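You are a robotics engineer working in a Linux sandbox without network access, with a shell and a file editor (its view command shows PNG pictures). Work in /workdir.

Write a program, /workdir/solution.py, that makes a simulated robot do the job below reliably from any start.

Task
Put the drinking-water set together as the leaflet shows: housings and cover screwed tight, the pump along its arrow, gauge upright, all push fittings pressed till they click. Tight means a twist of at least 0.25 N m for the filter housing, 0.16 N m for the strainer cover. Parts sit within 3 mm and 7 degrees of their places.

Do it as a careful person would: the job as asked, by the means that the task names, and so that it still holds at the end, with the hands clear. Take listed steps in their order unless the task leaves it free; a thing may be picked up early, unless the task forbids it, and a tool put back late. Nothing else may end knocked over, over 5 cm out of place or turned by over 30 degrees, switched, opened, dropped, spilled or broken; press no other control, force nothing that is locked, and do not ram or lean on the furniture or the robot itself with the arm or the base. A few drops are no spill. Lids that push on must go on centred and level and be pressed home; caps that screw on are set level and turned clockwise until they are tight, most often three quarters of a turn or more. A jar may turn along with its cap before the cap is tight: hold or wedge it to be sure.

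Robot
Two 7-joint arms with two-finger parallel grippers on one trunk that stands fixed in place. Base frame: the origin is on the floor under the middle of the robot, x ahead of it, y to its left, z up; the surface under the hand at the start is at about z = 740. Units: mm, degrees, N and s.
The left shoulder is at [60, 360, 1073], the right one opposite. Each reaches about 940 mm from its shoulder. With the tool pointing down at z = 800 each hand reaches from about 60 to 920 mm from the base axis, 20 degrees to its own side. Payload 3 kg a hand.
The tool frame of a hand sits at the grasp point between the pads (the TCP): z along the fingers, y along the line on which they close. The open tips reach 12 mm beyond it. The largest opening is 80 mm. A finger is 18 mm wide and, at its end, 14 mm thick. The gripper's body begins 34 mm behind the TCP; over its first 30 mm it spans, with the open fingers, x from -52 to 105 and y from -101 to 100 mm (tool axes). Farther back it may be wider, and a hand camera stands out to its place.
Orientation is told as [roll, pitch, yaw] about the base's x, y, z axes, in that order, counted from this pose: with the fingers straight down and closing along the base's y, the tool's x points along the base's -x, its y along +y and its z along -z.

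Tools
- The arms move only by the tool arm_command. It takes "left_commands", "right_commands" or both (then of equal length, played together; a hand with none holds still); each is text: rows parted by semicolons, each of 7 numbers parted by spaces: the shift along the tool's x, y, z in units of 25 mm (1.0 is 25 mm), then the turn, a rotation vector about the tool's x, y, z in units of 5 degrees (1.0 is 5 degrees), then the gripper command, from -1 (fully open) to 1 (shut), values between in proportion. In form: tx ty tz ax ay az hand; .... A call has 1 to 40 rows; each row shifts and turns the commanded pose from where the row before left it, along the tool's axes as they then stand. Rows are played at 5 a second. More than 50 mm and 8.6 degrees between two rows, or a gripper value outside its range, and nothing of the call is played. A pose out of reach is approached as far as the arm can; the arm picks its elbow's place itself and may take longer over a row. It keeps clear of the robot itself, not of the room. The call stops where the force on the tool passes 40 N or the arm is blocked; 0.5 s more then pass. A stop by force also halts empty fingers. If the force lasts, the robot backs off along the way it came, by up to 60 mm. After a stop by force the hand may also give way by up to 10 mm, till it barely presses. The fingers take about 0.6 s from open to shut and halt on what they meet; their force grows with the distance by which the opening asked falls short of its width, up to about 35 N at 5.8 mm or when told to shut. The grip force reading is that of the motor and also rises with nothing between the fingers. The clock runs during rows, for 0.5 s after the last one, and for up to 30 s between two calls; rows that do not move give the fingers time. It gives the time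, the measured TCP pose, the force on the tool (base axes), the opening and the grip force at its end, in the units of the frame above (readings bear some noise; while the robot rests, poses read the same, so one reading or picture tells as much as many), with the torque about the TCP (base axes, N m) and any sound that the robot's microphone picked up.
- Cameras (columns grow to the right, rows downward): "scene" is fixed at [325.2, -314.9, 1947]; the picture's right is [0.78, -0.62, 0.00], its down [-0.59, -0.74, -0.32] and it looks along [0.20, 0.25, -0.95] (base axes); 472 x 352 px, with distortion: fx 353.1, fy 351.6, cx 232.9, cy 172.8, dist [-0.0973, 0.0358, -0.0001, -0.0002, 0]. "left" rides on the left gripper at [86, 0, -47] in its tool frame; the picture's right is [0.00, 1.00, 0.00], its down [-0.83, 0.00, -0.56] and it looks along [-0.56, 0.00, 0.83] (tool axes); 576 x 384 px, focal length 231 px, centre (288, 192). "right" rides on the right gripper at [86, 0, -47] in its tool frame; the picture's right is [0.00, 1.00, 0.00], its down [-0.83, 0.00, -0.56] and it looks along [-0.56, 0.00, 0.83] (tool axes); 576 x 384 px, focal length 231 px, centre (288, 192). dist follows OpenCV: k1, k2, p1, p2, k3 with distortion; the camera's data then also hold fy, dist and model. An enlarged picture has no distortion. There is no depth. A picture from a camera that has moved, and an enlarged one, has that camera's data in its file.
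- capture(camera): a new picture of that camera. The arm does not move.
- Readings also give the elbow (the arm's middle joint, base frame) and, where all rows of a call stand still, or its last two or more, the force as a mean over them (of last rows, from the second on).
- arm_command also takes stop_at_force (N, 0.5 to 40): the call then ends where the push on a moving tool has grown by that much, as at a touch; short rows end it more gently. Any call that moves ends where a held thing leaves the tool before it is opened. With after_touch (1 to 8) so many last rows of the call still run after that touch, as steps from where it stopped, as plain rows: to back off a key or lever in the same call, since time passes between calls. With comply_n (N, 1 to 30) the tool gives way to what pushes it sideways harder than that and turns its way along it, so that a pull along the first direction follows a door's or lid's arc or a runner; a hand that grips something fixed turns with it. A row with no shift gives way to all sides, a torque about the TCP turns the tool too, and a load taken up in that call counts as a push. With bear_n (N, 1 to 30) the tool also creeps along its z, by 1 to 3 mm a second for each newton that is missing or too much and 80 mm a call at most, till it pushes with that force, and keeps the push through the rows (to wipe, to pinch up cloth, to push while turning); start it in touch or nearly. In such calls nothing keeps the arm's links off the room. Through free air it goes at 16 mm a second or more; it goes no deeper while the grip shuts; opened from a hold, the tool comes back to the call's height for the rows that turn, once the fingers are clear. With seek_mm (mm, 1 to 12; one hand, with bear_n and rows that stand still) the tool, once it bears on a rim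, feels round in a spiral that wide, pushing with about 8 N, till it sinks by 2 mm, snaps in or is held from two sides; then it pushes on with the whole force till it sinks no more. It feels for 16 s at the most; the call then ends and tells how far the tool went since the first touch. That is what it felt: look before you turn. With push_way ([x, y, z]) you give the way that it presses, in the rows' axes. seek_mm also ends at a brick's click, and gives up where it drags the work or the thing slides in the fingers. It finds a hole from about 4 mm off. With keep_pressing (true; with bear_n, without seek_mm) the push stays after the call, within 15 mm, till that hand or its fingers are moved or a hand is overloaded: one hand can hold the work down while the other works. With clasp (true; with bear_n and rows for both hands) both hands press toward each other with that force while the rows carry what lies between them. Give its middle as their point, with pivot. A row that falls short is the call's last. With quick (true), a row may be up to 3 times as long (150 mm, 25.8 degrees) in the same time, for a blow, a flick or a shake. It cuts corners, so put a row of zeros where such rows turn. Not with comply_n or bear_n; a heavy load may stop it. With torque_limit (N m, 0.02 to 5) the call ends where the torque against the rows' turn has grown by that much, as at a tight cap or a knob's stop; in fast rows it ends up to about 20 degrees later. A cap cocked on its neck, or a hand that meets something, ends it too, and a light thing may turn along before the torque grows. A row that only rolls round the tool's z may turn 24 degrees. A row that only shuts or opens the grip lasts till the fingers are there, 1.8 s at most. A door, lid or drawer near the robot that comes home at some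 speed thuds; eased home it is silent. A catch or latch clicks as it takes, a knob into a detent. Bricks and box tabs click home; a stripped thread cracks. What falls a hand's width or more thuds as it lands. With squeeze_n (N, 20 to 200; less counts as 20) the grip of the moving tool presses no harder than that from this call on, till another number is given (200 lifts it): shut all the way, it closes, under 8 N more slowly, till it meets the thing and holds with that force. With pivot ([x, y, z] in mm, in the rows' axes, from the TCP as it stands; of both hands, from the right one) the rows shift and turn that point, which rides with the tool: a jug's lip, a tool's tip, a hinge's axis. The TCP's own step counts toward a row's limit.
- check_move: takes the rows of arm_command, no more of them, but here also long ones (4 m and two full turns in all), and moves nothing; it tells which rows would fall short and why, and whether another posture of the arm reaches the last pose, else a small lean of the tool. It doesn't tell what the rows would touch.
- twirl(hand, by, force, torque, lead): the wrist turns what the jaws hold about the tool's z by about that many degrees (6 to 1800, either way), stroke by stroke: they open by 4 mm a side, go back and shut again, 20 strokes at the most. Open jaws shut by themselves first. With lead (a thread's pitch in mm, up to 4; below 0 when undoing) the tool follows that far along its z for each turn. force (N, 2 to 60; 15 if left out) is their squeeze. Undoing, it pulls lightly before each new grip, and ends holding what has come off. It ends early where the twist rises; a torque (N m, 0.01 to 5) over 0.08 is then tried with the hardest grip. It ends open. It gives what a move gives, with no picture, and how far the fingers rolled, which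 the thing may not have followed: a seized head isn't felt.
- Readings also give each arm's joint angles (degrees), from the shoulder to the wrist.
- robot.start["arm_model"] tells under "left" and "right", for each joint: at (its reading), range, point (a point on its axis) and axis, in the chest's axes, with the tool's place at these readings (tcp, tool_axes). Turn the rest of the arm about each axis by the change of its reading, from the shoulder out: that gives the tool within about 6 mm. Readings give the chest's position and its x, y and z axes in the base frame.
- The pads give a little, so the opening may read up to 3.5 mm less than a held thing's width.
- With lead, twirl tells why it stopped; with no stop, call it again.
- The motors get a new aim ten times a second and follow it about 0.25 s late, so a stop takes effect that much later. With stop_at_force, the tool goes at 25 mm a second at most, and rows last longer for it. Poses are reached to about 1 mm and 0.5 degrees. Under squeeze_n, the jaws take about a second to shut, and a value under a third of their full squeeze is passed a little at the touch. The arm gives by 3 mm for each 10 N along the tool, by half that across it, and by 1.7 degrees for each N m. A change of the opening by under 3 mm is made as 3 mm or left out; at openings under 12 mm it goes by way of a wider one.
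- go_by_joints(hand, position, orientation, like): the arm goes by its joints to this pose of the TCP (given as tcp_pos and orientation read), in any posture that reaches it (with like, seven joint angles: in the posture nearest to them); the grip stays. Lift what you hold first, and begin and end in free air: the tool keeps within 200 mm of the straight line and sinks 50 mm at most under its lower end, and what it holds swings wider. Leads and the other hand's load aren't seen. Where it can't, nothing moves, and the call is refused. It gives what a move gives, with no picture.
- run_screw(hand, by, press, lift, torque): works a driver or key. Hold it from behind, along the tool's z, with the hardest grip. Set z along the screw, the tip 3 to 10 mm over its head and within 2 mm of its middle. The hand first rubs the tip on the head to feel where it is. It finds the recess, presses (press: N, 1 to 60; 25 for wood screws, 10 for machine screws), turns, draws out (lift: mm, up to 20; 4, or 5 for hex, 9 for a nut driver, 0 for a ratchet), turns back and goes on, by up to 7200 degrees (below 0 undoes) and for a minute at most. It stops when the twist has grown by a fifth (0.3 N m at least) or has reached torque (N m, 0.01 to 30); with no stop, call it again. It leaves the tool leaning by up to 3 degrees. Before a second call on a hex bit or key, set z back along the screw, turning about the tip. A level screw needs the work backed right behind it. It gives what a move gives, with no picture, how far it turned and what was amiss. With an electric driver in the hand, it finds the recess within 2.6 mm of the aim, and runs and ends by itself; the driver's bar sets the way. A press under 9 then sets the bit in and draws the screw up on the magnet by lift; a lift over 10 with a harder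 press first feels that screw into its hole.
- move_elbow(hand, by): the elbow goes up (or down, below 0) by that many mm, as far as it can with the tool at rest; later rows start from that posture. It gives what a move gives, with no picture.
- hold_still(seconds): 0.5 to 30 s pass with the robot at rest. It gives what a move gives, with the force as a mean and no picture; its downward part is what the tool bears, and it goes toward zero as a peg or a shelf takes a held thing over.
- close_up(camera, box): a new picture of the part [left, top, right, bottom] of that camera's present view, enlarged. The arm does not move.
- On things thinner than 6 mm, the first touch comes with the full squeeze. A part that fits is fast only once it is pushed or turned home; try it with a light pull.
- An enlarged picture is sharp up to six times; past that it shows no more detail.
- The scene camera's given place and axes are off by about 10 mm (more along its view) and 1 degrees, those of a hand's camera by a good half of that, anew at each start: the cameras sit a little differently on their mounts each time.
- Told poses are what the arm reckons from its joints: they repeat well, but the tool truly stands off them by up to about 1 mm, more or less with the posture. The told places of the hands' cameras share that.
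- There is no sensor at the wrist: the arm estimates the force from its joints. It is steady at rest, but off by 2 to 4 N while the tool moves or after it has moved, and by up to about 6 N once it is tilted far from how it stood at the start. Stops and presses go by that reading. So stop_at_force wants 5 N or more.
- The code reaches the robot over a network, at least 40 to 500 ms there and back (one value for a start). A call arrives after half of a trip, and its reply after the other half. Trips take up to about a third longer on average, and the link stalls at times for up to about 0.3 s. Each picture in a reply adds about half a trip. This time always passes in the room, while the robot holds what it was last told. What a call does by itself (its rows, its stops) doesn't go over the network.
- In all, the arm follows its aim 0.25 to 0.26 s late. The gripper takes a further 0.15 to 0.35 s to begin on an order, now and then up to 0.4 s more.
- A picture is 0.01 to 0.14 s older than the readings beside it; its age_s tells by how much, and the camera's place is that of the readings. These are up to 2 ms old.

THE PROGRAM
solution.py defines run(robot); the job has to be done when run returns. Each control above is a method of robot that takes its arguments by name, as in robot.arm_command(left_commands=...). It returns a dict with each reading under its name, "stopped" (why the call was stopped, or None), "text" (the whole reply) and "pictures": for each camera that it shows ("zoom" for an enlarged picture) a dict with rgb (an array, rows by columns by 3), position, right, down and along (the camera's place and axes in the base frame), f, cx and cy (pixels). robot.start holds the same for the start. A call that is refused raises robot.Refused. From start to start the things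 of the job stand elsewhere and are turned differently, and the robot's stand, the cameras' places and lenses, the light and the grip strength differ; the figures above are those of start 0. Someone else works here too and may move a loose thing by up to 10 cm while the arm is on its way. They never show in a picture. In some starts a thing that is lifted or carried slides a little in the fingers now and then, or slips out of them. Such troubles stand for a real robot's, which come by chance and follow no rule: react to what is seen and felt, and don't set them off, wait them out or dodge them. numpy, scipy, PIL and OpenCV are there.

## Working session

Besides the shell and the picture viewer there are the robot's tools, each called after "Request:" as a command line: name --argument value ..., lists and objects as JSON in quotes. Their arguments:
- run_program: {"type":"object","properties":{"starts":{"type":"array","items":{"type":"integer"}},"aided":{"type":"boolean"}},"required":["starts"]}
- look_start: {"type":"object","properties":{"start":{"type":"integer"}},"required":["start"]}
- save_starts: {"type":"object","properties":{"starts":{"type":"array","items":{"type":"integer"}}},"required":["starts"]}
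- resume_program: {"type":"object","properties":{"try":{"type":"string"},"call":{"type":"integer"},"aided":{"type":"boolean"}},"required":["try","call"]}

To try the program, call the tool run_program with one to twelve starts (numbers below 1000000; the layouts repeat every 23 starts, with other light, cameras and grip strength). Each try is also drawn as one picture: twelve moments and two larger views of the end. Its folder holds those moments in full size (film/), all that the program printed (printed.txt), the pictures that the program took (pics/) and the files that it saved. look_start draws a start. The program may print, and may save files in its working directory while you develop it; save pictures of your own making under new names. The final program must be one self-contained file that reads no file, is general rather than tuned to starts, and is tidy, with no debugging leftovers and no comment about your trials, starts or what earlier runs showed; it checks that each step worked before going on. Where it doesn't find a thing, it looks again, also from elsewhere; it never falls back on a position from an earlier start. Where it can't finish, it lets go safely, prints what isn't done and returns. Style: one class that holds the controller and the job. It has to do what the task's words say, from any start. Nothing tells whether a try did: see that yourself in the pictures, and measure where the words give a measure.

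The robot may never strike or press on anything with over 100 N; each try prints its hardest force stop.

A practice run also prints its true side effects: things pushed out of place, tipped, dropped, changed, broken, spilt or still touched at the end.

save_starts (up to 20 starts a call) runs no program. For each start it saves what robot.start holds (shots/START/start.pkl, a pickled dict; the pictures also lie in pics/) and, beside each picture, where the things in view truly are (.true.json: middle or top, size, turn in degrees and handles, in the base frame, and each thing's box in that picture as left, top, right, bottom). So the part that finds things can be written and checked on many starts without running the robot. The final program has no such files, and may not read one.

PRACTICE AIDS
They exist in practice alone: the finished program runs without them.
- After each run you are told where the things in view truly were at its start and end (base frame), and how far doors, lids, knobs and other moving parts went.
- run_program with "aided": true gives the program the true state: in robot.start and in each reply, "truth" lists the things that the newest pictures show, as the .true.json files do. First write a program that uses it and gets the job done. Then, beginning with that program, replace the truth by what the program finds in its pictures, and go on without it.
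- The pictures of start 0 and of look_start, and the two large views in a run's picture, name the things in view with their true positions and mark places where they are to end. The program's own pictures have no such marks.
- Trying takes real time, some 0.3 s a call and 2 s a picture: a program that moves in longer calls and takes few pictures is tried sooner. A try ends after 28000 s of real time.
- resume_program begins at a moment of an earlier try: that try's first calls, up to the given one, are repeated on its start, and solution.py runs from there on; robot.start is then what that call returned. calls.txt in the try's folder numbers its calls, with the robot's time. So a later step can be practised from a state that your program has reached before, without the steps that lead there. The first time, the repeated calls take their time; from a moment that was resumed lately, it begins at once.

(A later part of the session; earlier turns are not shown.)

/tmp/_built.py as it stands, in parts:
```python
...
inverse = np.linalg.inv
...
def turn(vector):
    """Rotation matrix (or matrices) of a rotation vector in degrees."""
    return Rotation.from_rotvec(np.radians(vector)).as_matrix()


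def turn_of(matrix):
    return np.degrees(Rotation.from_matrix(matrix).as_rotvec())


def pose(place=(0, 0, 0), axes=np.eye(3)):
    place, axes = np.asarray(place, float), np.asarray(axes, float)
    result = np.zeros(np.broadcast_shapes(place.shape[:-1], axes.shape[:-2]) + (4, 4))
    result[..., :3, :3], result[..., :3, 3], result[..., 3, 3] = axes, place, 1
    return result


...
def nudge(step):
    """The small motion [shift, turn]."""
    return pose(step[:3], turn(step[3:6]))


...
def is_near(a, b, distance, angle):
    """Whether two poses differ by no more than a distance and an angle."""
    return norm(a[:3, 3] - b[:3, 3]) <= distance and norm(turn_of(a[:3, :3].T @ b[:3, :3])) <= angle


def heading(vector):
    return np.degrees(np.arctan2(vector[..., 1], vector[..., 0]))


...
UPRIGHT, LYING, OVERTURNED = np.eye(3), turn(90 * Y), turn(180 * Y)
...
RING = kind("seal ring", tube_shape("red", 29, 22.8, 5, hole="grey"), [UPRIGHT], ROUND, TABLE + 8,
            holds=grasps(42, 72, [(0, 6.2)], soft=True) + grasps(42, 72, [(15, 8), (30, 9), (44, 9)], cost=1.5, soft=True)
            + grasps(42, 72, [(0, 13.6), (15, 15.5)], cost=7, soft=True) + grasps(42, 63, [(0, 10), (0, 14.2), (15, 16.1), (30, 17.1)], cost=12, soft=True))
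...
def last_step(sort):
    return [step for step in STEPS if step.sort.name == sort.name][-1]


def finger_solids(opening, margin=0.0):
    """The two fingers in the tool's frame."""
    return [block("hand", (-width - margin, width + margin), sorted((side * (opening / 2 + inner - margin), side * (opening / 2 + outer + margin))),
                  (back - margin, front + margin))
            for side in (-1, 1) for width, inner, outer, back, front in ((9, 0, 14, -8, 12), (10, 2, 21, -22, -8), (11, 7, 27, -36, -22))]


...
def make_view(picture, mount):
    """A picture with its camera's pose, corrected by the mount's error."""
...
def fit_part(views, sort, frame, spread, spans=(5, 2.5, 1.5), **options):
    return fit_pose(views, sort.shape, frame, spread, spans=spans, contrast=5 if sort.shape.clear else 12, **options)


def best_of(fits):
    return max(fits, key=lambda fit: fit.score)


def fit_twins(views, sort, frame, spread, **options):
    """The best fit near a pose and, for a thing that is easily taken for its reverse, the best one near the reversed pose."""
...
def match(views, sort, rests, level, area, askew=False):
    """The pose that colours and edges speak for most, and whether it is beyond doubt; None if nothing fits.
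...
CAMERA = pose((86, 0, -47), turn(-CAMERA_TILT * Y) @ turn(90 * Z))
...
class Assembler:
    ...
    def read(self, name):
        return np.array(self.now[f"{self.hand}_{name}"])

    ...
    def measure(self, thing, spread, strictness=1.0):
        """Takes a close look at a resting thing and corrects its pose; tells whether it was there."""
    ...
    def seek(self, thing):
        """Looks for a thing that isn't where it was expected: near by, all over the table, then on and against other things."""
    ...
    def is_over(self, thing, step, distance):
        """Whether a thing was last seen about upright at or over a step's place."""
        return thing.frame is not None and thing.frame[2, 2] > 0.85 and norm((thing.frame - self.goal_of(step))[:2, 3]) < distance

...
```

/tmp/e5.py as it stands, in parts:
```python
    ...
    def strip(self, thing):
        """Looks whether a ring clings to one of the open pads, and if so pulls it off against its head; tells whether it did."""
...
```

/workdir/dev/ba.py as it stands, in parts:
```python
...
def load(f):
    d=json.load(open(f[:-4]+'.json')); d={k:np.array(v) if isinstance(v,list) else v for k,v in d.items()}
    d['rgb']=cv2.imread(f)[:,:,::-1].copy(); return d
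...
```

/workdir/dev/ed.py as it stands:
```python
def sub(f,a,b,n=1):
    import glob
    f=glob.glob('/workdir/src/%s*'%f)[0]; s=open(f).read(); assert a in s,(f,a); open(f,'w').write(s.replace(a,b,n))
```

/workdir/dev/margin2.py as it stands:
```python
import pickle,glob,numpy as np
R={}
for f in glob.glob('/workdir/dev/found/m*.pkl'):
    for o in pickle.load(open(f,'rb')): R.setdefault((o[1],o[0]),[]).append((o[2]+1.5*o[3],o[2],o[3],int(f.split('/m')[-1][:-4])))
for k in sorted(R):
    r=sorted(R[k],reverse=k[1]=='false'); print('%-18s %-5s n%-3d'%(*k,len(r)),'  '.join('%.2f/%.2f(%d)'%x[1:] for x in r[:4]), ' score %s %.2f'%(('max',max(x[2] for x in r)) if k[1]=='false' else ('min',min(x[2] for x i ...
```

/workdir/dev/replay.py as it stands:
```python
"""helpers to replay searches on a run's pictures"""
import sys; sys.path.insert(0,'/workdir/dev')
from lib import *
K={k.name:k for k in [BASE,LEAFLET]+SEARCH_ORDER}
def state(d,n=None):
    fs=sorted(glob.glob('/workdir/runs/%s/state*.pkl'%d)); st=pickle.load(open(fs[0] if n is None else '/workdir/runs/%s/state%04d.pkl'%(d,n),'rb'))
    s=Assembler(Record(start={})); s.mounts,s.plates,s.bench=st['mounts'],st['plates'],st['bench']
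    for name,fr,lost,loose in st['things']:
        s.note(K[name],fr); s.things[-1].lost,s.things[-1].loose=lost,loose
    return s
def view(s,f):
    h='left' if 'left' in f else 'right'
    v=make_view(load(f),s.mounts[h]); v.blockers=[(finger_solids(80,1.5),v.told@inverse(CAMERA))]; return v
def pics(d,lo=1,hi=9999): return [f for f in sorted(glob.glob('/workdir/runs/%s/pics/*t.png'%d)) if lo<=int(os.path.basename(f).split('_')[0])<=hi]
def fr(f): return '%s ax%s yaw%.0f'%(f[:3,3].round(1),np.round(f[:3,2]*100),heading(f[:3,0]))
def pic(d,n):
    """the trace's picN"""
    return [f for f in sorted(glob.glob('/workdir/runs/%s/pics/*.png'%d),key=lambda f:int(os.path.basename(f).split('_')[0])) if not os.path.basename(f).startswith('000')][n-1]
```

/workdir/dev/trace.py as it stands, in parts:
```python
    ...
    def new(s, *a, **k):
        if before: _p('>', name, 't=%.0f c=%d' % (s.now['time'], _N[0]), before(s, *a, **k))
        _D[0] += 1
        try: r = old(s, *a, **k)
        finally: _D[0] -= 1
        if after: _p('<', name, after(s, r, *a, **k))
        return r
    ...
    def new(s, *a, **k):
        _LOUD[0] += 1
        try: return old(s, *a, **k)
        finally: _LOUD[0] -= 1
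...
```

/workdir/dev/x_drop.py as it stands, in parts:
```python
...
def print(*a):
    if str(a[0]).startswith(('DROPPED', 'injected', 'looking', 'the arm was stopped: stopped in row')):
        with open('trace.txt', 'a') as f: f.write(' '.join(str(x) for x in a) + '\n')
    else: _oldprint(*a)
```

View /tmp/m.png

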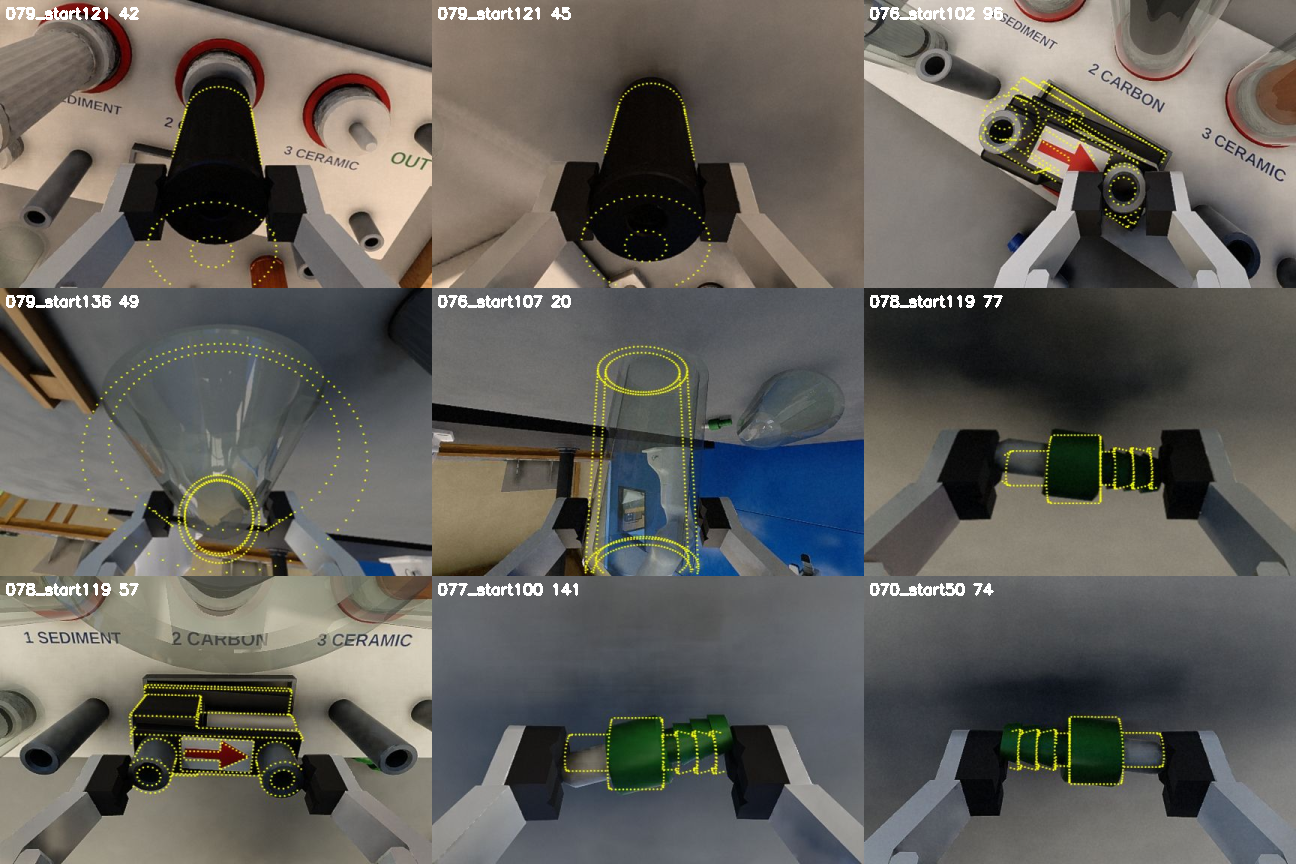

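```bash
cd /workdir; cat > dev/mkhold.py <<'E'
"""builds dev/hold.pkl: first in-hand picture of each carry"""
import sys,re; sys.path.insert(0,'/workdir/dev')
from replay import *
out=[]
for f in sorted(glob.glob('/workdir/runs/0[6-9]*/trace.txt')):
    run=f.split('/')[-2]; L=[l.strip() for l in open(f)]
    if not L or not L[0].startswith('> survey') or not glob.glob('/workdir/runs/%s/state*.pkl'%run): continue
    s=state(run); held=False
    for l in L:
        m=re.match(r'> bring t=\d+ c=\d+ (.*?) (left|right) (\S+) mode.*last (\w+) from .* to \[(.*?)\] ax\[(.*?)\] yaw(\S+)',l)
        if m: b=m; held=False
        if l.startswith('< take True'): held=True; w=float(l.split()[-1])
        if 'left the tool' in l: held=False
        m=re.match(r'fit pic(\d+)  score ([\d.]+)',l)
        if m and held:
            held=False; sort=K[b.group(1)]; p=np.array(b.group(5).split(),float); ax=np.array(b.group(6).split(),float); st=last_step(sort)
            axes=turn(float(b.group(7))*Z) if ax[2]>95 else turn(heading(ax)*Z)@LYING
            hover=st.entry+8-st.release if b.group(4)=='True' else 20
            out.append(dict(run=run,n=int(m.group(1)),file=pic(run,int(m.group(1))),mount=s.mounts[b.group(2)],name=sort.name,frame=pose(p+hover*Z,axes),w=w,how=b.group(3),last=b.group(4),score=float(m.group(2))))
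pickle.dump(out,open('/workdir/dev/hold.pkl','wb')); print(len(out))
E
python3 dev/mkhold.py; sleep 400; cat /tmp/m0.txt /tmp/m1.txt | grep -v '\[\]$' | sed 's/np.float64//g; s/array//g' | cut -c1-200; wc -l /tmp/m0.txt /tmp/m1.txt
```

```text
5 [('false', 'gauge', (0.59), (0.33), ([ 859., -224.,  779.])), ('false', 'strainer mesh', (0.4), (0.32), ([821., -68., 751.]))]
51 [('false', 'gauge', (0.69), (0.33), ([ 858., -224.,  779.])), ('false', 'strainer mesh', (0.56), (0.31), ([822., -68., 751.]))]
67 [('false', 'strainer mesh', (0.39), (0.34), ([ 734., -370.,  751.]))]
80 [('false', 'filter housing', (0.46), (0.29), ([523., 232., 767.]))]
 13 /tmp/m0.txt
 11 /tmp/m1.txt
 24 totalTraceback (most recent call last):
  File "/workdir/dev/mkhold.py", line 19, in <module>
    out.append(dict(run=run,n=int(m.group(1)),file=pic(run,int(m.group(1))),mount=s.mounts[b.group(2)],name=sort.name,frame=pose(p+hover*Z,axes),w=w,how=b.group(3),last=b.group(4),score=float(m.group(2))))
                                                   ~~~^^^^^^^^^^^^^^^^^^^^^
  File "/workdir/dev/replay.py", line 18, in pic
    return [f for f in sorted(glob.glob('/workdir/runs/%s/pics/*.png'%d),key=lambda f:int(os.path.basename(f).split('_')[0])) if not os.path.basename(f).startswith('000')][n-1]
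           ~~~~~~~~~~~~~~~~~~~~~~~~~~~~~~~~~~~~~~~~~~~~~~~~~~~~~~~~~~~~~~~~~~~~~~~~~~~~~~~~~~~~~~~~~~~~~~~~~~~~~~~~~~~~~~~~~~~~~~~~~~~~~~~~~~~~~~~~~~~~~~~~~~~~~~~~~~~~~~~~^^^^^
IndexError: list index out of range
```

```bash
cd /workdir && for d in 079_start160 079_start120 076_start102 078_start137; do echo $d $(ls runs/$d/pics/*.png | wc -l) $(grep -o "fit pic[0-9]*" runs/$d/trace.txt | tail -1); done; grep -n "pic" dev/trace.py | head
```

```text
079_start160 119 fit pic68
079_start120 85 fit pic82
076_start102 134 fit pic131
078_start137 90 fit pic87
4:import time as _time, pickle as _pickle, traceback as _tb
52:        _p('fit pic%d' % _PIC[0], 'plate' if model is PLATE else '', 'score %.2f n%d' % (r.score, r.count), r.values)
69:    _pickle.dump(_state(s), open('state%04d.pkl' % _N[0], 'wb')); return ''
103:            st = _pickle.loads(bytes.fromhex(RESUME))
```

```bash
cd /workdir && python3 - <<'E'
s=open('dev/mkhold.py').read()
s=s.replace("    s=state(run); held=False\n","    s=state(run); held=False; P=[f for f in sorted(glob.glob('/workdir/runs/%s/pics/*.png'%run),key=lambda f:int(os.path.basename(f).split('_')[0])) if not os.path.basename(f).startswith('000')]\n")
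s=s.replace("        if m and held:","        if m and held and int(m.group(1))<=len(P):").replace("pic(run,int(m.group(1)))","P[int(m.group(1))-1]")
open('dev/mkhold.py','w').write(s)
E
python3 dev/mkhold.py; cat > dev/hold.py <<'E'
"""hold.py part nparts [worst]: old and new wide in-hand fits on stored pictures"""
import sys; sys.path.insert(0,'/workdir/dev')
from replay import *
H=pickle.load(open('/workdir/dev/hold.pkl','rb'))
def setup(e):
    v=make_view(load(e['file']),e['mount']); tool=v.told@inverse(CAMERA); v.blockers=[(finger_solids(e['w'],1.5),tool)]
    sort=K[e['name']]; sq=np.diag([1,e['w']/58 if sort is RING else 1,1,1])
    return v,tool,sort,e['frame']@sq,dict(axes=tool[:3,:3],pivot=tool[:3,3])
def off(tool,f0,f):
    d=inverse(tool)@f@inverse(f0)@tool; return np.r_[d[:3,3],turn_of(d[:3,:3])]
if __name__=='__main__':
    res=[]
    for k,e in list(enumerate(H))[int(sys.argv[1])::int(sys.argv[2])]:
        v,tool,sort,f,o=setup(e)
        firm=fit_twins([v],sort,f,(1.2,0.7,1.2,0.5,1,0.5),spans=(3,2,1.5),guesses=100,**o)[0]
        old=fit_part([v],sort,f,(6,0.7,6,1,8,1),(14,6,3,1.5),guesses=2000,**o)
        t0=time.time(); news=[]
        for start in [np.eye(4)]+[nudge(np.array(x,float)) for x in ((0,0,0,0,12,0),(0,0,0,0,-12,0),(8,0,0,0,0,0),(-8,0,0,0,0,0),(0,0,8,0,0,0),(0,0,16,0,0,0))]:
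            news.append(fit_part([v],sort,tool@start@inverse(tool)@f,(4,0.7,4,4,6,4),(8,4,2.5,1.5),guesses=1000,**o))
        res.append(dict(k=k,t=time.time()-t0,fits=[(x.score,off(tool,f,x.frame),x.count) for x in [firm,old]+news]))
    pickle.dump(res,open('/tmp/hold%s.pkl'%sys.argv[1],'wb'))
E
sleep 330; wc -l /tmp/m0.txt /tmp/m1.txt
```

```text
945
  22 /tmp/m0.txt
  21 /tmp/m1.txt
  43 total
```

```bash
cd /workdir && while pgrep -f margin.py >/dev/null 2>&1 && [ $(cat /tmp/m0.txt /tmp/m1.txt | wc -l) -lt 52 ]; do sleep 10; done; cat /tmp/m0.txt /tmp/m1.txt | grep -v '\[\]$' | sed 's/np.float64//g; s/array//g' | cut -c1-200; python3 dev/margin2.py | grep -v "^board\|^rack"; export OMP_NUM_THREADS=1 OPENBLAS_NUM_THREADS=1; (nohup python3 dev/hold.py 0 2 > /tmp/h0.txt 2>&1 &) ; sleep 3; (nohup python3 dev/hold.py 1 2 > /tmp/h1.txt 2>&1 &)
```

```text
115 [('false', 'gauge', (0.5), (0.32), ([ 518., -244.,  779.]))]
119 [('false', 'gauge', (0.55), (0.33), ([ 549., -558.,  779.]))]
121 [('false', 'gauge', (0.74), (0.33), ([ 945., -320.,  780.])), ('false', 'strainer mesh', (0.48), (0.33), ([ 934., -338.,  752.]))]
5 [('false', 'gauge', (0.59), (0.33), ([ 859., -224.,  779.])), ('false', 'strainer mesh', (0.4), (0.32), ([821., -68., 751.]))]
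51 [('false', 'gauge', (0.69), (0.33), ([ 858., -224.,  779.])), ('false', 'strainer mesh', (0.56), (0.31), ([822., -68., 751.]))]
67 [('false', 'strainer mesh', (0.39), (0.34), ([ 734., -370.,  751.]))]
80 [('false', 'filter housing', (0.46), (0.29), ([523., 232., 767.]))]
98 [('false', 'gauge', (0.68), (0.34), ([ 946., -320.,  780.])), ('false', 'strainer mesh', (0.64), (0.35), ([ 508., -390.,  751.]))]
black cartridge    false n1   0.19/0.29(119)  score max 0.29
black cartridge    true  n52  0.63/0.57(49)  0.73/0.58(118)  0.71/0.60(0)  0.81/0.56(105)  score min 0.56
blue hose tail     false n1   0.26/0.04(121)  score max 0.04
blue hose tail     true  n52  0.32/0.42(49)  0.33/0.44(118)  0.25/0.51(50)  0.28/0.49(119)  score min 0.34
filter housing     false n24  0.38/0.40(47)  0.46/0.29(80)  0.34/0.34(91)  0.40/0.30(1)  score max 0.40
filter housing     true  n156 0.47/0.38(80)  0.52/0.36(82)  0.62/0.31(85)  0.64/0.30(136)  score min 0.24
gauge              false n52  0.74/0.33(121)  0.68/0.34(98)  0.72/0.31(90)  0.69/0.33(51)  score max 0.34
gauge              true  n52  0.25/0.49(119)  0.35/0.43(1)  0.37/0.45(85)  0.32/0.49(109)  score min 0.41
green hose tail    false n1   0.26/0.04(121)  score max 0.04
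green hose tail    true  n52  0.24/0.44(111)  0.20/0.47(134)  0.39/0.42(0)  0.51/0.36(64)  score min 0.36
link pipe          false n2   0.20/0.10(87)  0.20/0.05(121)  score max 0.10
link pipe          true  n104 0.42/0.39(48)  0.42/0.41(118)  0.43/0.43(109)  0.47/0.40(107)  score min 0.39
orange cartridge   false n1   0.14/0.29(5)  score max 0.29
orange cartridge   true  n52  0.40/0.59(48)  0.31/0.68(80)  0.42/0.66(105)  0.52/0.60(102)  score min 0.59
pump               true  n52  0.39/0.43(1)  0.43/0.41(49)  0.38/0.45(127)  0.38/0.47(109)  score min 0.41
seal ring          true  n156 0.49/0.51(100)  0.43/0.56(68)  0.46/0.56(105)  0.52/0.54(44)  score min 0.51
strainer cover     false n34  0.71/0.11(136)  0.63/0.17(105)  0.64/0.14(120)  0.63/0.15(106)  score max 0.29
strainer cover     true  n52  0.84/0.27(100)  0.75/0.33(101)  0.84/0.29(5)  0.82/0.33(87)  score min 0.27
strainer mesh      false n52  0.93/0.30(91)  0.87/0.30(45)  0.88/0.28(137)  0.79/0.30(107)  score max 0.35
strainer mesh      true  n52  0.49/0.40(87)  0.33/0.54(121)  0.67/0.51(80)  0.73/0.50(48)  score min 0.40
white cartridge    false n2   0.26/0.12(87)  0.18/0.03(121)  score max 0.12
white cartridge    true  n52  0.40/0.50(85)  0.51/0.47(48)  0.43/0.54(87)  0.51/0.51(50)  score min 0.47
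```

```bash
cd /workdir && for i in $(seq 56); do [ -f /tmp/hold0.pkl -a -f /tmp/hold1.pkl ] && break; sleep 10; done; cat /tmp/h0.txt /tmp/h1.txt; cat > /tmp/c.py <<'E'
import pickle,numpy as np
np.set_printoptions(precision=1,suppress=True,linewidth=200)
H=pickle.load(open('/workdir/dev/hold.pkl','rb')); R=sum((pickle.load(open('/tmp/hold%d.pkl'%i,'rb')) for i in (0,1)),[])
print(len(R),np.mean([r['t'] for r in R]))
for r in sorted(R,key=lambda r:H[r['k']]['name']):
    e=H[r['k']]; F=r['fits']; firm,old=F[:2]; j=int(np.argmax([x[0] for x in F[2:]])); new=F[2+j]
    if max(old[0],new[0])>firm[0]+.05: print('%3d %s %-3d %-9s %-10s firm %.2f old %.2f new0 %.2f new%d %.2f'%(r['k'],e['run'][:3]+'_'+e['run'][9:],e['n'],e['name'][:9],e['how'],firm[0],old[0],F[2][0],j,new[0]),new[1].round().astype(int))
E
python3 /tmp/c.py
```

```text
945 0.2848206086133523
824 079_121 42  black car 15h>15h    firm 0.43 old 0.42 new0 0.39 new6 0.75 [-5  0 15  0 -1 -1]
279 074_12 54  black car 2>5h       firm 0.50 old 0.78 new0 0.91 new1 0.92 [-1  0 -2  0 11  6]
825 079_121 48  black car 30h>30h    firm 0.69 old 0.82 new0 0.82 new0 0.82 [-2  0  0  0  0 -1]
226 070_67 70  blue hose 4l>11h     firm 0.40 old 0.61 new0 0.69 new1 0.69 [-1  0  0  0 12  7]
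308 074_7 244 blue hose 34h>56l    firm 0.06 old 0.03 new0 0.07 new1 0.12 [-1  0 -2 -5 14  0]
924 079_136 75  blue hose 6l>6l      firm 0.51 old 0.64 new0 0.66 new1 0.66 [-1  0 -1  0 11  5]
291 074_12 266 blue hose 0>0        firm 0.67 old 0.70 new0 0.73 new0 0.73 [ 0  1  3 -3  0 -2]
403 075_90 72  blue hose 11l>4h     firm 0.61 old 0.65 new0 0.69 new1 0.70 [-3  1 -1  2 12  5]
571 076_109 72  blue hose 18h>18h    firm 0.47 old 0.59 new0 0.59 new2 0.59 [-1 -1  3  2  5  0]
 60 063_49 51  filter ho 30hr>10h   firm 0.40 old 0.45 new0 0.46 new0 0.46 [-1  0 -1  0  1  2]
198 070_64 39  filter ho 51hr>39l   firm 0.45 old 0.57 new0 0.57 new0 0.57 [ 1 -1  0 -1  0  4]
286 074_12 106 filter ho 48h>42l    firm 0.34 old 0.56 new0 0.41 new5 0.56 [-8  0 10  0  0  0]
520 076_106 59  filter ho 0>0        firm 0.44 old 0.50 new0 0.50 new3 0.51 [-1  0  2 -1  0  0]
532 076_107 20  filter ho 46h>44l    firm 0.26 old 0.34 new0 0.37 new0 0.37 [-1  0  2 -4  0  5]
618 076_98 17  filter ho 48h>42l    firm 0.28 old 0.56 new0 0.38 new5 0.57 [ 4  0  8 -3  0  5]
818 079_121 17  filter ho 46h>44l    firm 0.41 old 0.51 new0 0.53 new3 0.54 [7 0 2 0 0 2]
219 070_67 46  filter ho 24hr>14h   firm 0.35 old 0.40 new0 0.44 new0 0.44 [ 0  0 -1 -2 -1  3]
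351 075_82 46  filter ho 0>0        firm 0.37 old 0.49 new0 0.48 new0 0.48 [ 3 -1 -2  0  1 -1]
365 075_85 44  filter ho 26lr>76h   firm 0.38 old 0.46 new0 0.46 new0 0.46 [ 0  0  1  1  0 -1]
585 076_111 51  filter ho 0>0        firm 0.39 old 0.52 new0 0.52 new5 0.52 [ 1  0  3 -1  1  0]
747 078_133 41  filter ho 49hr>42l   firm 0.45 old 0.59 new0 0.59 new0 0.59 [-2  0  2 -2  0  1]
917 079_136 49  filter ho 27lr>19lr  firm 0.24 old 0.26 new0 0.25 new6 0.32 [-3  1 16 -3 -2 -1]
330 074_9 222 green hos 2>13h      firm 0.45 old 0.56 new0 0.67 new1 0.68 [-2  1  0 -1 12  5]
466 076_101 74  green hos 1>14h      firm 0.45 old 0.59 new0 0.72 new0 0.72 [-1  1  0 -1  1  6]
149 070_50 74  green hos 5h>5h      firm 0.40 old 0.40 new0 0.67 new5 0.68 [ 0 -1  1 -1 -1  8]
331 074_9 232 green hos 13l>17h    firm 0.43 old 0.51 new0 0.59 new0 0.59 [-1  0  0 -1  0 -8]
737 078_119 77  green hos 0>0        firm 0.26 old 0.27 new0 0.44 new1 0.44 [-2  1  0 -5 12  3]
865 079_124 70  green hos 5l>10h     firm 0.58 old 0.63 new0 0.64 new2 0.64 [ -1   0   2  -2 -12   2]
326 074_9 176 link pipe 50h>40l    firm 0.17 old 0.20 new0 0.20 new6 0.26 [ 0  1 15 -2  1  5]
422 075_91 65  link pipe 50h>40l    firm 0.59 old 0.62 new0 0.64 new3 0.65 [-1  1  1  3 -1  2]
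444 076_100 68  link pipe 50h>40l    firm 0.46 old 0.54 new0 0.63 new3 0.65 [-3 -2  1 -4  4 -4]
548 076_107 82  link pipe 0>0        firm 0.39 old 0.48 new0 0.48 new3 0.63 [  1   0   2  -1 -12   0]
752 078_133 57  link pipe 50h>40l    firm 0.56 old 0.57 new0 0.63 new3 0.65 [ 0 -2  1 -4  1 -5]
944 079_160 65  link pipe 34l>56h    firm 0.27 old 0.29 new0 0.59 new3 0.59 [ 1 -1  2 -6 -4  3]
187 070_53 64  link pipe 34h>56l    firm 0.60 old 0.65 new0 0.66 new3 0.67 [ 0  1  2  4 -1  2]
547 076_107 77  link pipe 42h>48l    firm 0.53 old 0.58 new0 0.62 new3 0.63 [ 0 -1  1 -4  3 -3]
549 076_107 86  link pipe 50h>40l    firm 0.54 old 0.58 new0 0.63 new3 0.64 [-1  1  2  3  1  3]
591 076_111 72  link pipe 42h>48l    firm 0.59 old 0.60 new0 0.65 new1 0.65 [0 1 0 3 0 2]
196 070_64 32  orange ca 30h>30h    firm 0.45 old 0.88 new0 0.50 new6 0.88 [-7  0 12 -1  0  1]
144 070_50 55  pump      1>0        firm 0.24 old 0.42 new0 0.43 new1 0.44 [-2 -1  6  1  4 -3]
568 076_109 60  pump      0>0        firm 0.33 old 0.48 new0 0.48 new0 0.48 [ 1  0  4  1 -5  0]
732 078_119 57  pump      15h>15h    firm 0.37 old 0.40 new0 0.55 new4 0.56 [-3 -1  6 -2 -1  3]
355 075_82 57  pump      15h>15h    firm 0.31 old 0.39 new0 0.51 new5 0.51 [-2  0  6  0 -2 -4]
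483 076_102 96  pump      48h>48h    firm 0.39 old 0.40 new0 0.68 new4 0.68 [ 0  0  2  5 -2 -5]
505 076_105 58  pump      15h>15h    firm 0.32 old 0.37 new0 0.41 new0 0.41 [-2  0  5 -2  1  2]
 74 063_62 23  seal ring 44h>44h    firm 0.79 old 0.80 new0 0.81 new2 0.88 [  0   1   2   2 -22  -2]
 96 070_47 41  seal ring 0>0        firm 0.48 old 0.38 new0 0.53 new0 0.53 [ 0  0 -4  2 -1 -2]
116 070_48 25  seal ring 0>0        firm 0.52 old 0.48 new0 0.60 new4 0.61 [-3 -1 -1  0  1 -1]
134 070_50 24  seal ring 0>0        firm 0.58 old 0.51 new0 0.53 new2 0.67 [-2  0  0 -1  1 -2]
210 070_67 20  seal ring 15h>15h    firm 0.48 old 0.59 new0 0.60 new1 0.60 [ 0  0  1 -1  0 -2]
236 072_0 17  seal ring 15h>15h    firm 0.19 old 0.27 new0 0.24 new1 0.32 [ 1  0  7  2 21 -2]
238 072_0 48  seal ring 44h>44h    firm 0.08 old 0.14 new0 0.18 new2 0.19 [  2   1  -1  -5 -10  -2]
242 072_1 25  seal ring 0>0        firm 0.03 old 0.06 new0 0.05 new6 0.09 [ 2  1 17 -3  5 -1]
244 072_1 31  seal ring 0>0        firm 0.03 old 0.04 new0 0.03 new6 0.11 [ 2  1 15 -4  3  1]
246 072_2 21  seal ring 15h>15h    firm 0.15 old 0.32 new0 0.28 new6 0.37 [-5 -1 17  4  8 -2]
250 072_68 47  seal ring 15h>15h    firm 0.16 old 0.34 new0 0.25 new1 0.31 [-2  0  9 -2 16  4]
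254 072_68 101 seal ring 41hr>15l   firm 0.52 old 0.63 new0 0.63 new0 0.63 [ 1  0  0  0 -5  0]
260 073_1 38  seal ring 30h>30h    firm 0.17 old 0.25 new0 0.28 new1 0.31 [-4  0 -4  1 21 -2]
266 073_2 44  seal ring 15h>15h    firm 0.21 old 0.27 new0 0.28 new1 0.31 [-2  0  7  1 14  0]
268 073_2 75  seal ring 14h>15h    firm 0.16 old 0.25 new0 0.24 new2 0.26 [ 8  0  2 -3 -6  1]
272 073_5 40  seal ring 0>0        firm 0.15 old 0.19 new0 0.24 new1 0.28 [ 4  0 -1  4 13 -3]
296 074_7 17  seal ring 30h>30h    firm 0.61 old 0.69 new0 0.71 new0 0.71 [-1  0  0  2 -1 -2]
356 075_85 17  seal ring 15h>15h    firm 0.55 old 0.59 new0 0.58 new1 0.60 [ 0  0  1 -2  3  2]
410 075_91 25  seal ring 30h>30h    firm 0.58 old 0.69 new0 0.71 new5 0.71 [ 1  0  0  1 -1  3]
450 076_101 21  seal ring 0>0        firm 0.54 old 0.55 new0 0.54 new2 0.62 [-2  0 -1 -1  0 -2]
514 076_106 38  seal ring 15h>15h    firm 0.57 old 0.64 new0 0.65 new3 0.65 [ 1  0  0 -1  0  3]
576 076_111 20  seal ring 15h>15h    firm 0.06 old 0.08 new0 0.15 new6 0.21 [-1  1 21 -2 10  2]
620 076_98 23  seal ring 0>0        firm 0.53 old 0.62 new0 0.62 new4 0.62 [-2 -1 -1  0  1  0]
720 078_119 17  seal ring 15h>15h    firm 0.53 old 0.58 new0 0.59 new4 0.60 [-1  0  1  2 -1 -3]
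800 079_120 25  seal ring 0>0        firm 0.54 old 0.53 new0 0.52 new2 0.62 [-1  0 -1  0  1 -2]
888 079_135 19  seal ring 0>0        firm 0.52 old 0.49 new0 0.64 new0 0.64 [ 1  1  0 -1  1  4]
908 079_136 21  seal ring 15h>15h    firm 0.52 old 0.57 new0 0.59 new0 0.59 [ 0  0  0 -2 -1  3]
910 079_136 27  seal ring 15h>15h    firm 0.55 old 0.60 new0 0.62 new0 0.62 [ 0  0  0 -1  0  3]
 51 063_49 24  seal ring 0>0        firm 0.57 old 0.55 new0 0.55 new4 0.62 [-3  0 -1  0  0  0]
 95 070_47 20  seal ring 0>0        firm 0.22 old 0.33 new0 0.26 new6 0.50 [ 7 -1 18  2  5 -4]
175 070_53 23  seal ring 0>0        firm 0.48 old 0.49 new0 0.59 new0 0.59 [-1 -1  0  1  0 -4]
191 070_64 17  seal ring 15h>15h    firm 0.60 old 0.65 new0 0.67 new3 0.68 [-1  0 -1  0 -1  3]
233 070_68 22  seal ring 15h>15h    firm 0.50 old 0.56 new0 0.57 new1 0.61 [0 0 0 1 4 2]
237 072_0 44  seal ring 0>0        firm 0.19 old 0.28 new0 0.23 new2 0.26 [-2  0 -2  4 -9  3]
249 072_68 21  seal ring 15h>15h    firm 0.21 old 0.23 new0 0.24 new2 0.27 [  6   0   0  -4 -11   4]
261 073_1 61  seal ring 0>0        firm 0.09 old 0.18 new0 0.14 new1 0.17 [ 2  0  3  2 12  5]
267 073_2 65  seal ring 15l>15l    firm 0.41 old 0.70 new0 0.69 new4 0.71 [-6 -1 -1  0  1 -2]
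271 073_5 19  seal ring 0>0        firm 0.18 old 0.26 new0 0.25 new1 0.35 [ 0  0 -2 -4 11  0]
273 073_5 61  seal ring 0>0        firm 0.25 old 0.61 new0 0.52 new3 0.57 [8 0 0 0 1 2]
379 075_87 25  seal ring 0>0        firm 0.51 old 0.56 new0 0.56 new2 0.64 [-1 -1 -2  1  1  2]
389 075_90 27  seal ring 0>0        firm 0.48 old 0.48 new0 0.48 new2 0.56 [ 4  1 -2 -1 -2  3]
409 075_91 21  seal ring 30h>30h    firm 0.48 old 0.73 new0 0.73 new0 0.73 [-2  0  5  0  4  0]
429 076_100 19  seal ring 15h>15h    firm 0.63 old 0.68 new0 0.70 new3 0.70 [ 0  1 -1 -2  0  3]
431 076_100 24  seal ring 15h>15h    firm 0.48 old 0.56 new0 0.60 new3 0.60 [ 0 -1  0  0  0 -3]
451 076_101 26  seal ring 0>0        firm 0.57 old 0.44 new0 0.62 new4 0.62 [-2  1  0  0  1  0]
493 076_105 19  seal ring 15h>15h    firm 0.50 old 0.56 new0 0.58 new5 0.58 [-1  0  2 -1  3  3]
513 076_106 24  seal ring 15h>15h    firm 0.10 old 0.27 new0 0.21 new3 0.30 [11  0  5  1  0  1]
535 076_107 28  seal ring 0>0        firm 0.14 old 0.29 new0 0.22 new1 0.31 [-2  0  0 -1 23  1]
579 076_111 33  seal ring 0>0        firm 0.54 old 0.56 new0 0.61 new0 0.61 [-1  1 -1  0  0  3]
681 078_117 25  seal ring 0>0        firm 0.59 old 0.56 new0 0.56 new2 0.66 [-1  1  0 -2  1 -1]
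721 078_119 20  seal ring 0>0        firm 0.54 old 0.50 new0 0.49 new3 0.62 [ 0  0  0 -2  2 -2]
931 079_160 24  seal ring 15h>15h    firm 0.56 old 0.62 new0 0.62 new0 0.62 [ 1  0 -1  2  0 -1]
184 070_53 53  strainer  48h>42l    firm 0.51 old 0.58 new0 0.59 new4 0.62 [-3 -1 -1  1  2  1]
441 076_100 56  strainer  48h>42l    firm 0.43 old 0.56 new0 0.41 new4 0.58 [-15   0   6   0   0   1]
522 076_106 68  strainer  5h>20h     firm 0.55 old 0.77 new0 0.61 new4 0.77 [-11   1   3  -1   1  -2]
940 079_160 50  strainer  0>0        firm 0.49 old 0.57 new0 0.57 new0 0.57 [ 1  0  0  0 -5  0]
287 074_12 154 strainer  0>0        firm 0.07 old 0.10 new0 0.07 new3 0.16 [ 8  0  0  0 -1  1]
503 076_105 52  strainer  0>0        firm 0.55 old 0.60 new0 0.58 new3 0.61 [ 4  0 -1  0 -6 -1]
565 076_109 45  strainer  0>0        firm 0.55 old 0.62 new0 0.61 new3 0.61 [ 0  1  1 -1 -5  2]
587 076_111 60  strainer  45h>45l    firm 0.85 old 0.58 new0 0.94 new3 0.94 [-1  1  1  0  0  1]
155 070_51 30  white car 0>0        firm 0.55 old 0.56 new0 0.70 new1 0.70 [0 0 0 0 1 0]
823 079_121 37  white car 45h>45h    firm 0.36 old 0.75 new0 0.73 new5 0.75 [-8  0 11  0  3  0]
```

```bash
cd /workdir && python3 - <<'E'
import sys; sys.path.insert(0,'dev')
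from ed import sub
sub('70','''PARKS = {''','''SLIDES = np.array([(x, 0, z, 0, lean, 0) for x, z, lean in ((0, 0, 0), (0, 0, 12), (0, 0, -12), (8, 0, 0), (-8, 0, 0), (0, 8, 0), (-5, 15, 0), (-14, 7, 0))])
PARKS = {''')
sub('70','''        if self.read("grip_width") < self.held.width - 6:
            return None
''','''        if self.is_empty():
            return None
''')
sub('70','''        slid = fit_part([view], sort, thing.frame @ squash, (6, 0.7, 6, 1, 8, 1), (14, 6, 3, 1.5), guesses=2000, **options)
        fit = (firm[0], slid, firm[-1])[np.argmax([firm[0].score, slid.score - 0.06,''','''        skew, slides = (1, SLIDES[:1]) if sort is RING else (4, SLIDES)
        slid = best_of(fit_part([view], sort, tool @ nudge(slide) @ inverse(self.held.grip) @ squash, (5, 0.7, 5, skew, 7, skew),
                                (10, 5, 2.5, 1.5), guesses=1500, **options) for slide in slides)
        fit = (firm[0], slid, firm[-1])[np.argmax([firm[0].score, slid.score - 0.055,''')
sub('70','''    def check_hold(self''','''    def is_empty(self):
        return self.read("grip_width") < self.held.width - 6

    def check_hold(self''')
sub('70','''            if short < 3 or not leg.last:
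''','''            if self.is_empty():
                raise RuntimeError(f"the {thing.sort.name} has slipped out")
            if short < 3 or not leg.last:
''')
sub('70','''        seen = step.finish in (None, "press") and self.measure(thing, (1.5, 1.5, 1.5, 1, 1, 2))
        if seen and not is_near(seat, thing.frame, 4, 5):
            return None
        if getattr(self, step.finish)(thing, step) if step.finish else seen:
            return True
        self.seek(thing)
        if thing.lost or self.is_over(thing, step, 5):
            return step.finish is None and not thing.lost
        return None
''','''        if step.finish in (None, "press"):
            seen = self.measure(thing, (1.5, 1.5, 1.5, 1, 1, 2))
            if not is_near(seat, thing.frame, 4, 5) or (not seen and self.has_strayed(thing, step)):
                return None
        if step.finish is None:
            return not thing.lost
        if getattr(self, step.finish)(thing, step):
            return True
        return None if not thing.lost and self.has_strayed(thing, step) else False

    def has_strayed(self, thing, step):
        """Looks for a part and tells whether it is found away from its place."""
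        self.seek(thing)
        return not (thing.lost or self.is_over(thing, step, 5))
''')
E
python3 - <<'E'
s=open('/workdir/dev/hold.py').read()
a=s.index("        for start in"); b=s.index("        res.append")
s=s[:a]+"""        for sl in SLIDES[:1] if sort is RING else SLIDES:
            sk=1 if sort is RING else 4
            news.append(fit_part([v],sort,tool@nudge(sl)@inverse(tool)@f,(5,0.7,5,sk,7,sk),(10,5,2.5,1.5),guesses=1500,**o))
"""+s[b:]
open('/workdir/dev/hold.py','w').write(s)
E
export OMP_NUM_THREADS=1 OPENBLAS_NUM_THREADS=1; mv /tmp/hold0.pkl /tmp/holdA0.pkl; mv /tmp/hold1.pkl /tmp/holdA1.pkl; (nohup python3 dev/hold.py 0 2 > /tmp/h0.txt 2>&1 &) ; sleep 3; python3 dev/hold.py 1 2; sleep 15; cat > /tmp/c.py <<'E'
import pickle,numpy as np
H=pickle.load(open('/workdir/dev/hold.pkl','rb')); R,A=(sum((pickle.load(open('/tmp/hold%s%d.pkl'%(p,i),'rb')) for i in (0,1)),[]) for p in ('','A'))
print(len(R),np.mean([r['t'] for r in R]))
for r,a in sorted(zip(R,A),key=lambda r:H[r[0]['k']]['name']):
    e=H[r['k']]; F=r['fits']; firm,old=F[:2]; new=max(F[2:],key=lambda x:x[0]); pa=max(a['fits'][1:],key=lambda x:x[0]) if 'ring' not in e['name'] else old
    if max(pa[0],new[0])>firm[0]+.055 and (abs(pa[0]-new[0])>.035 or 'link' in e['name']): print('%3d %s %-3d %-9s %-10s firm %.2f before %.2f now %.2f'%(r['k'],e['run'][:3]+'_'+e['run'][9:],e['n'],e['name'][:9],e['how'],firm[0],pa[0],new[0]),new[1].round().astype(int))
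E
python3 /tmp/c.py
```

```text
945 0.3932441194221456
532 076_107 20  filter ho 46h>44l    firm 0.26 before 0.37 now 0.51 [-1 -1  2 -7  0  5]
326 074_9 176 link pipe 50h>40l    firm 0.17 before 0.26 now 0.23 [-10   0  13   0   3   1]
444 076_100 68  link pipe 50h>40l    firm 0.46 before 0.65 now 0.65 [-3 -2  1 -4  4 -4]
548 076_107 82  link pipe 0>0        firm 0.39 before 0.63 now 0.63 [  1   0   2  -1 -12   0]
752 078_133 57  link pipe 50h>40l    firm 0.56 before 0.65 now 0.64 [ 0 -2  1 -4  1 -5]
944 079_160 65  link pipe 34l>56h    firm 0.27 before 0.59 now 0.59 [ 1 -1  2 -6 -4  3]
187 070_53 64  link pipe 34h>56l    firm 0.60 before 0.67 now 0.66 [ 0  1  2  4 -1  1]
547 076_107 77  link pipe 42h>48l    firm 0.53 before 0.63 now 0.63 [ 0 -1  1 -4  3 -3]
549 076_107 86  link pipe 50h>40l    firm 0.54 before 0.64 now 0.64 [-1  1  2  3  1  3]
591 076_111 72  link pipe 42h>48l    firm 0.59 before 0.65 now 0.65 [0 1 0 3 0 2]
116 070_48 25  seal ring 0>0        firm 0.52 before 0.48 now 0.59 [-5 -1  3  0  5 -1]
246 072_2 21  seal ring 15h>15h    firm 0.15 before 0.32 now 0.23 [ 1 -1 10  1 -4 -1]
250 072_68 47  seal ring 15h>15h    firm 0.16 before 0.34 now 0.29 [ 0  1  7 -1 10  1]
260 073_1 38  seal ring 30h>30h    firm 0.17 before 0.25 now 0.20 [-5 -1  3  1  6  0]
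620 076_98 23  seal ring 0>0        firm 0.53 before 0.62 now 0.58 [-4 -1  2  0  4  0]
 95 070_47 20  seal ring 0>0        firm 0.22 before 0.33 now 0.25 [-4  0 -4  0  1  0]
237 072_0 44  seal ring 0>0        firm 0.19 before 0.28 now 0.25 [-1  0 -2  0 -3  0]
273 073_5 61  seal ring 0>0        firm 0.25 before 0.61 now 0.25 [2 0 0 0 2 1]
522 076_106 68  strainer  5h>20h     firm 0.55 before 0.77 now 0.85 [-15   0   6   0  -1   0]
```

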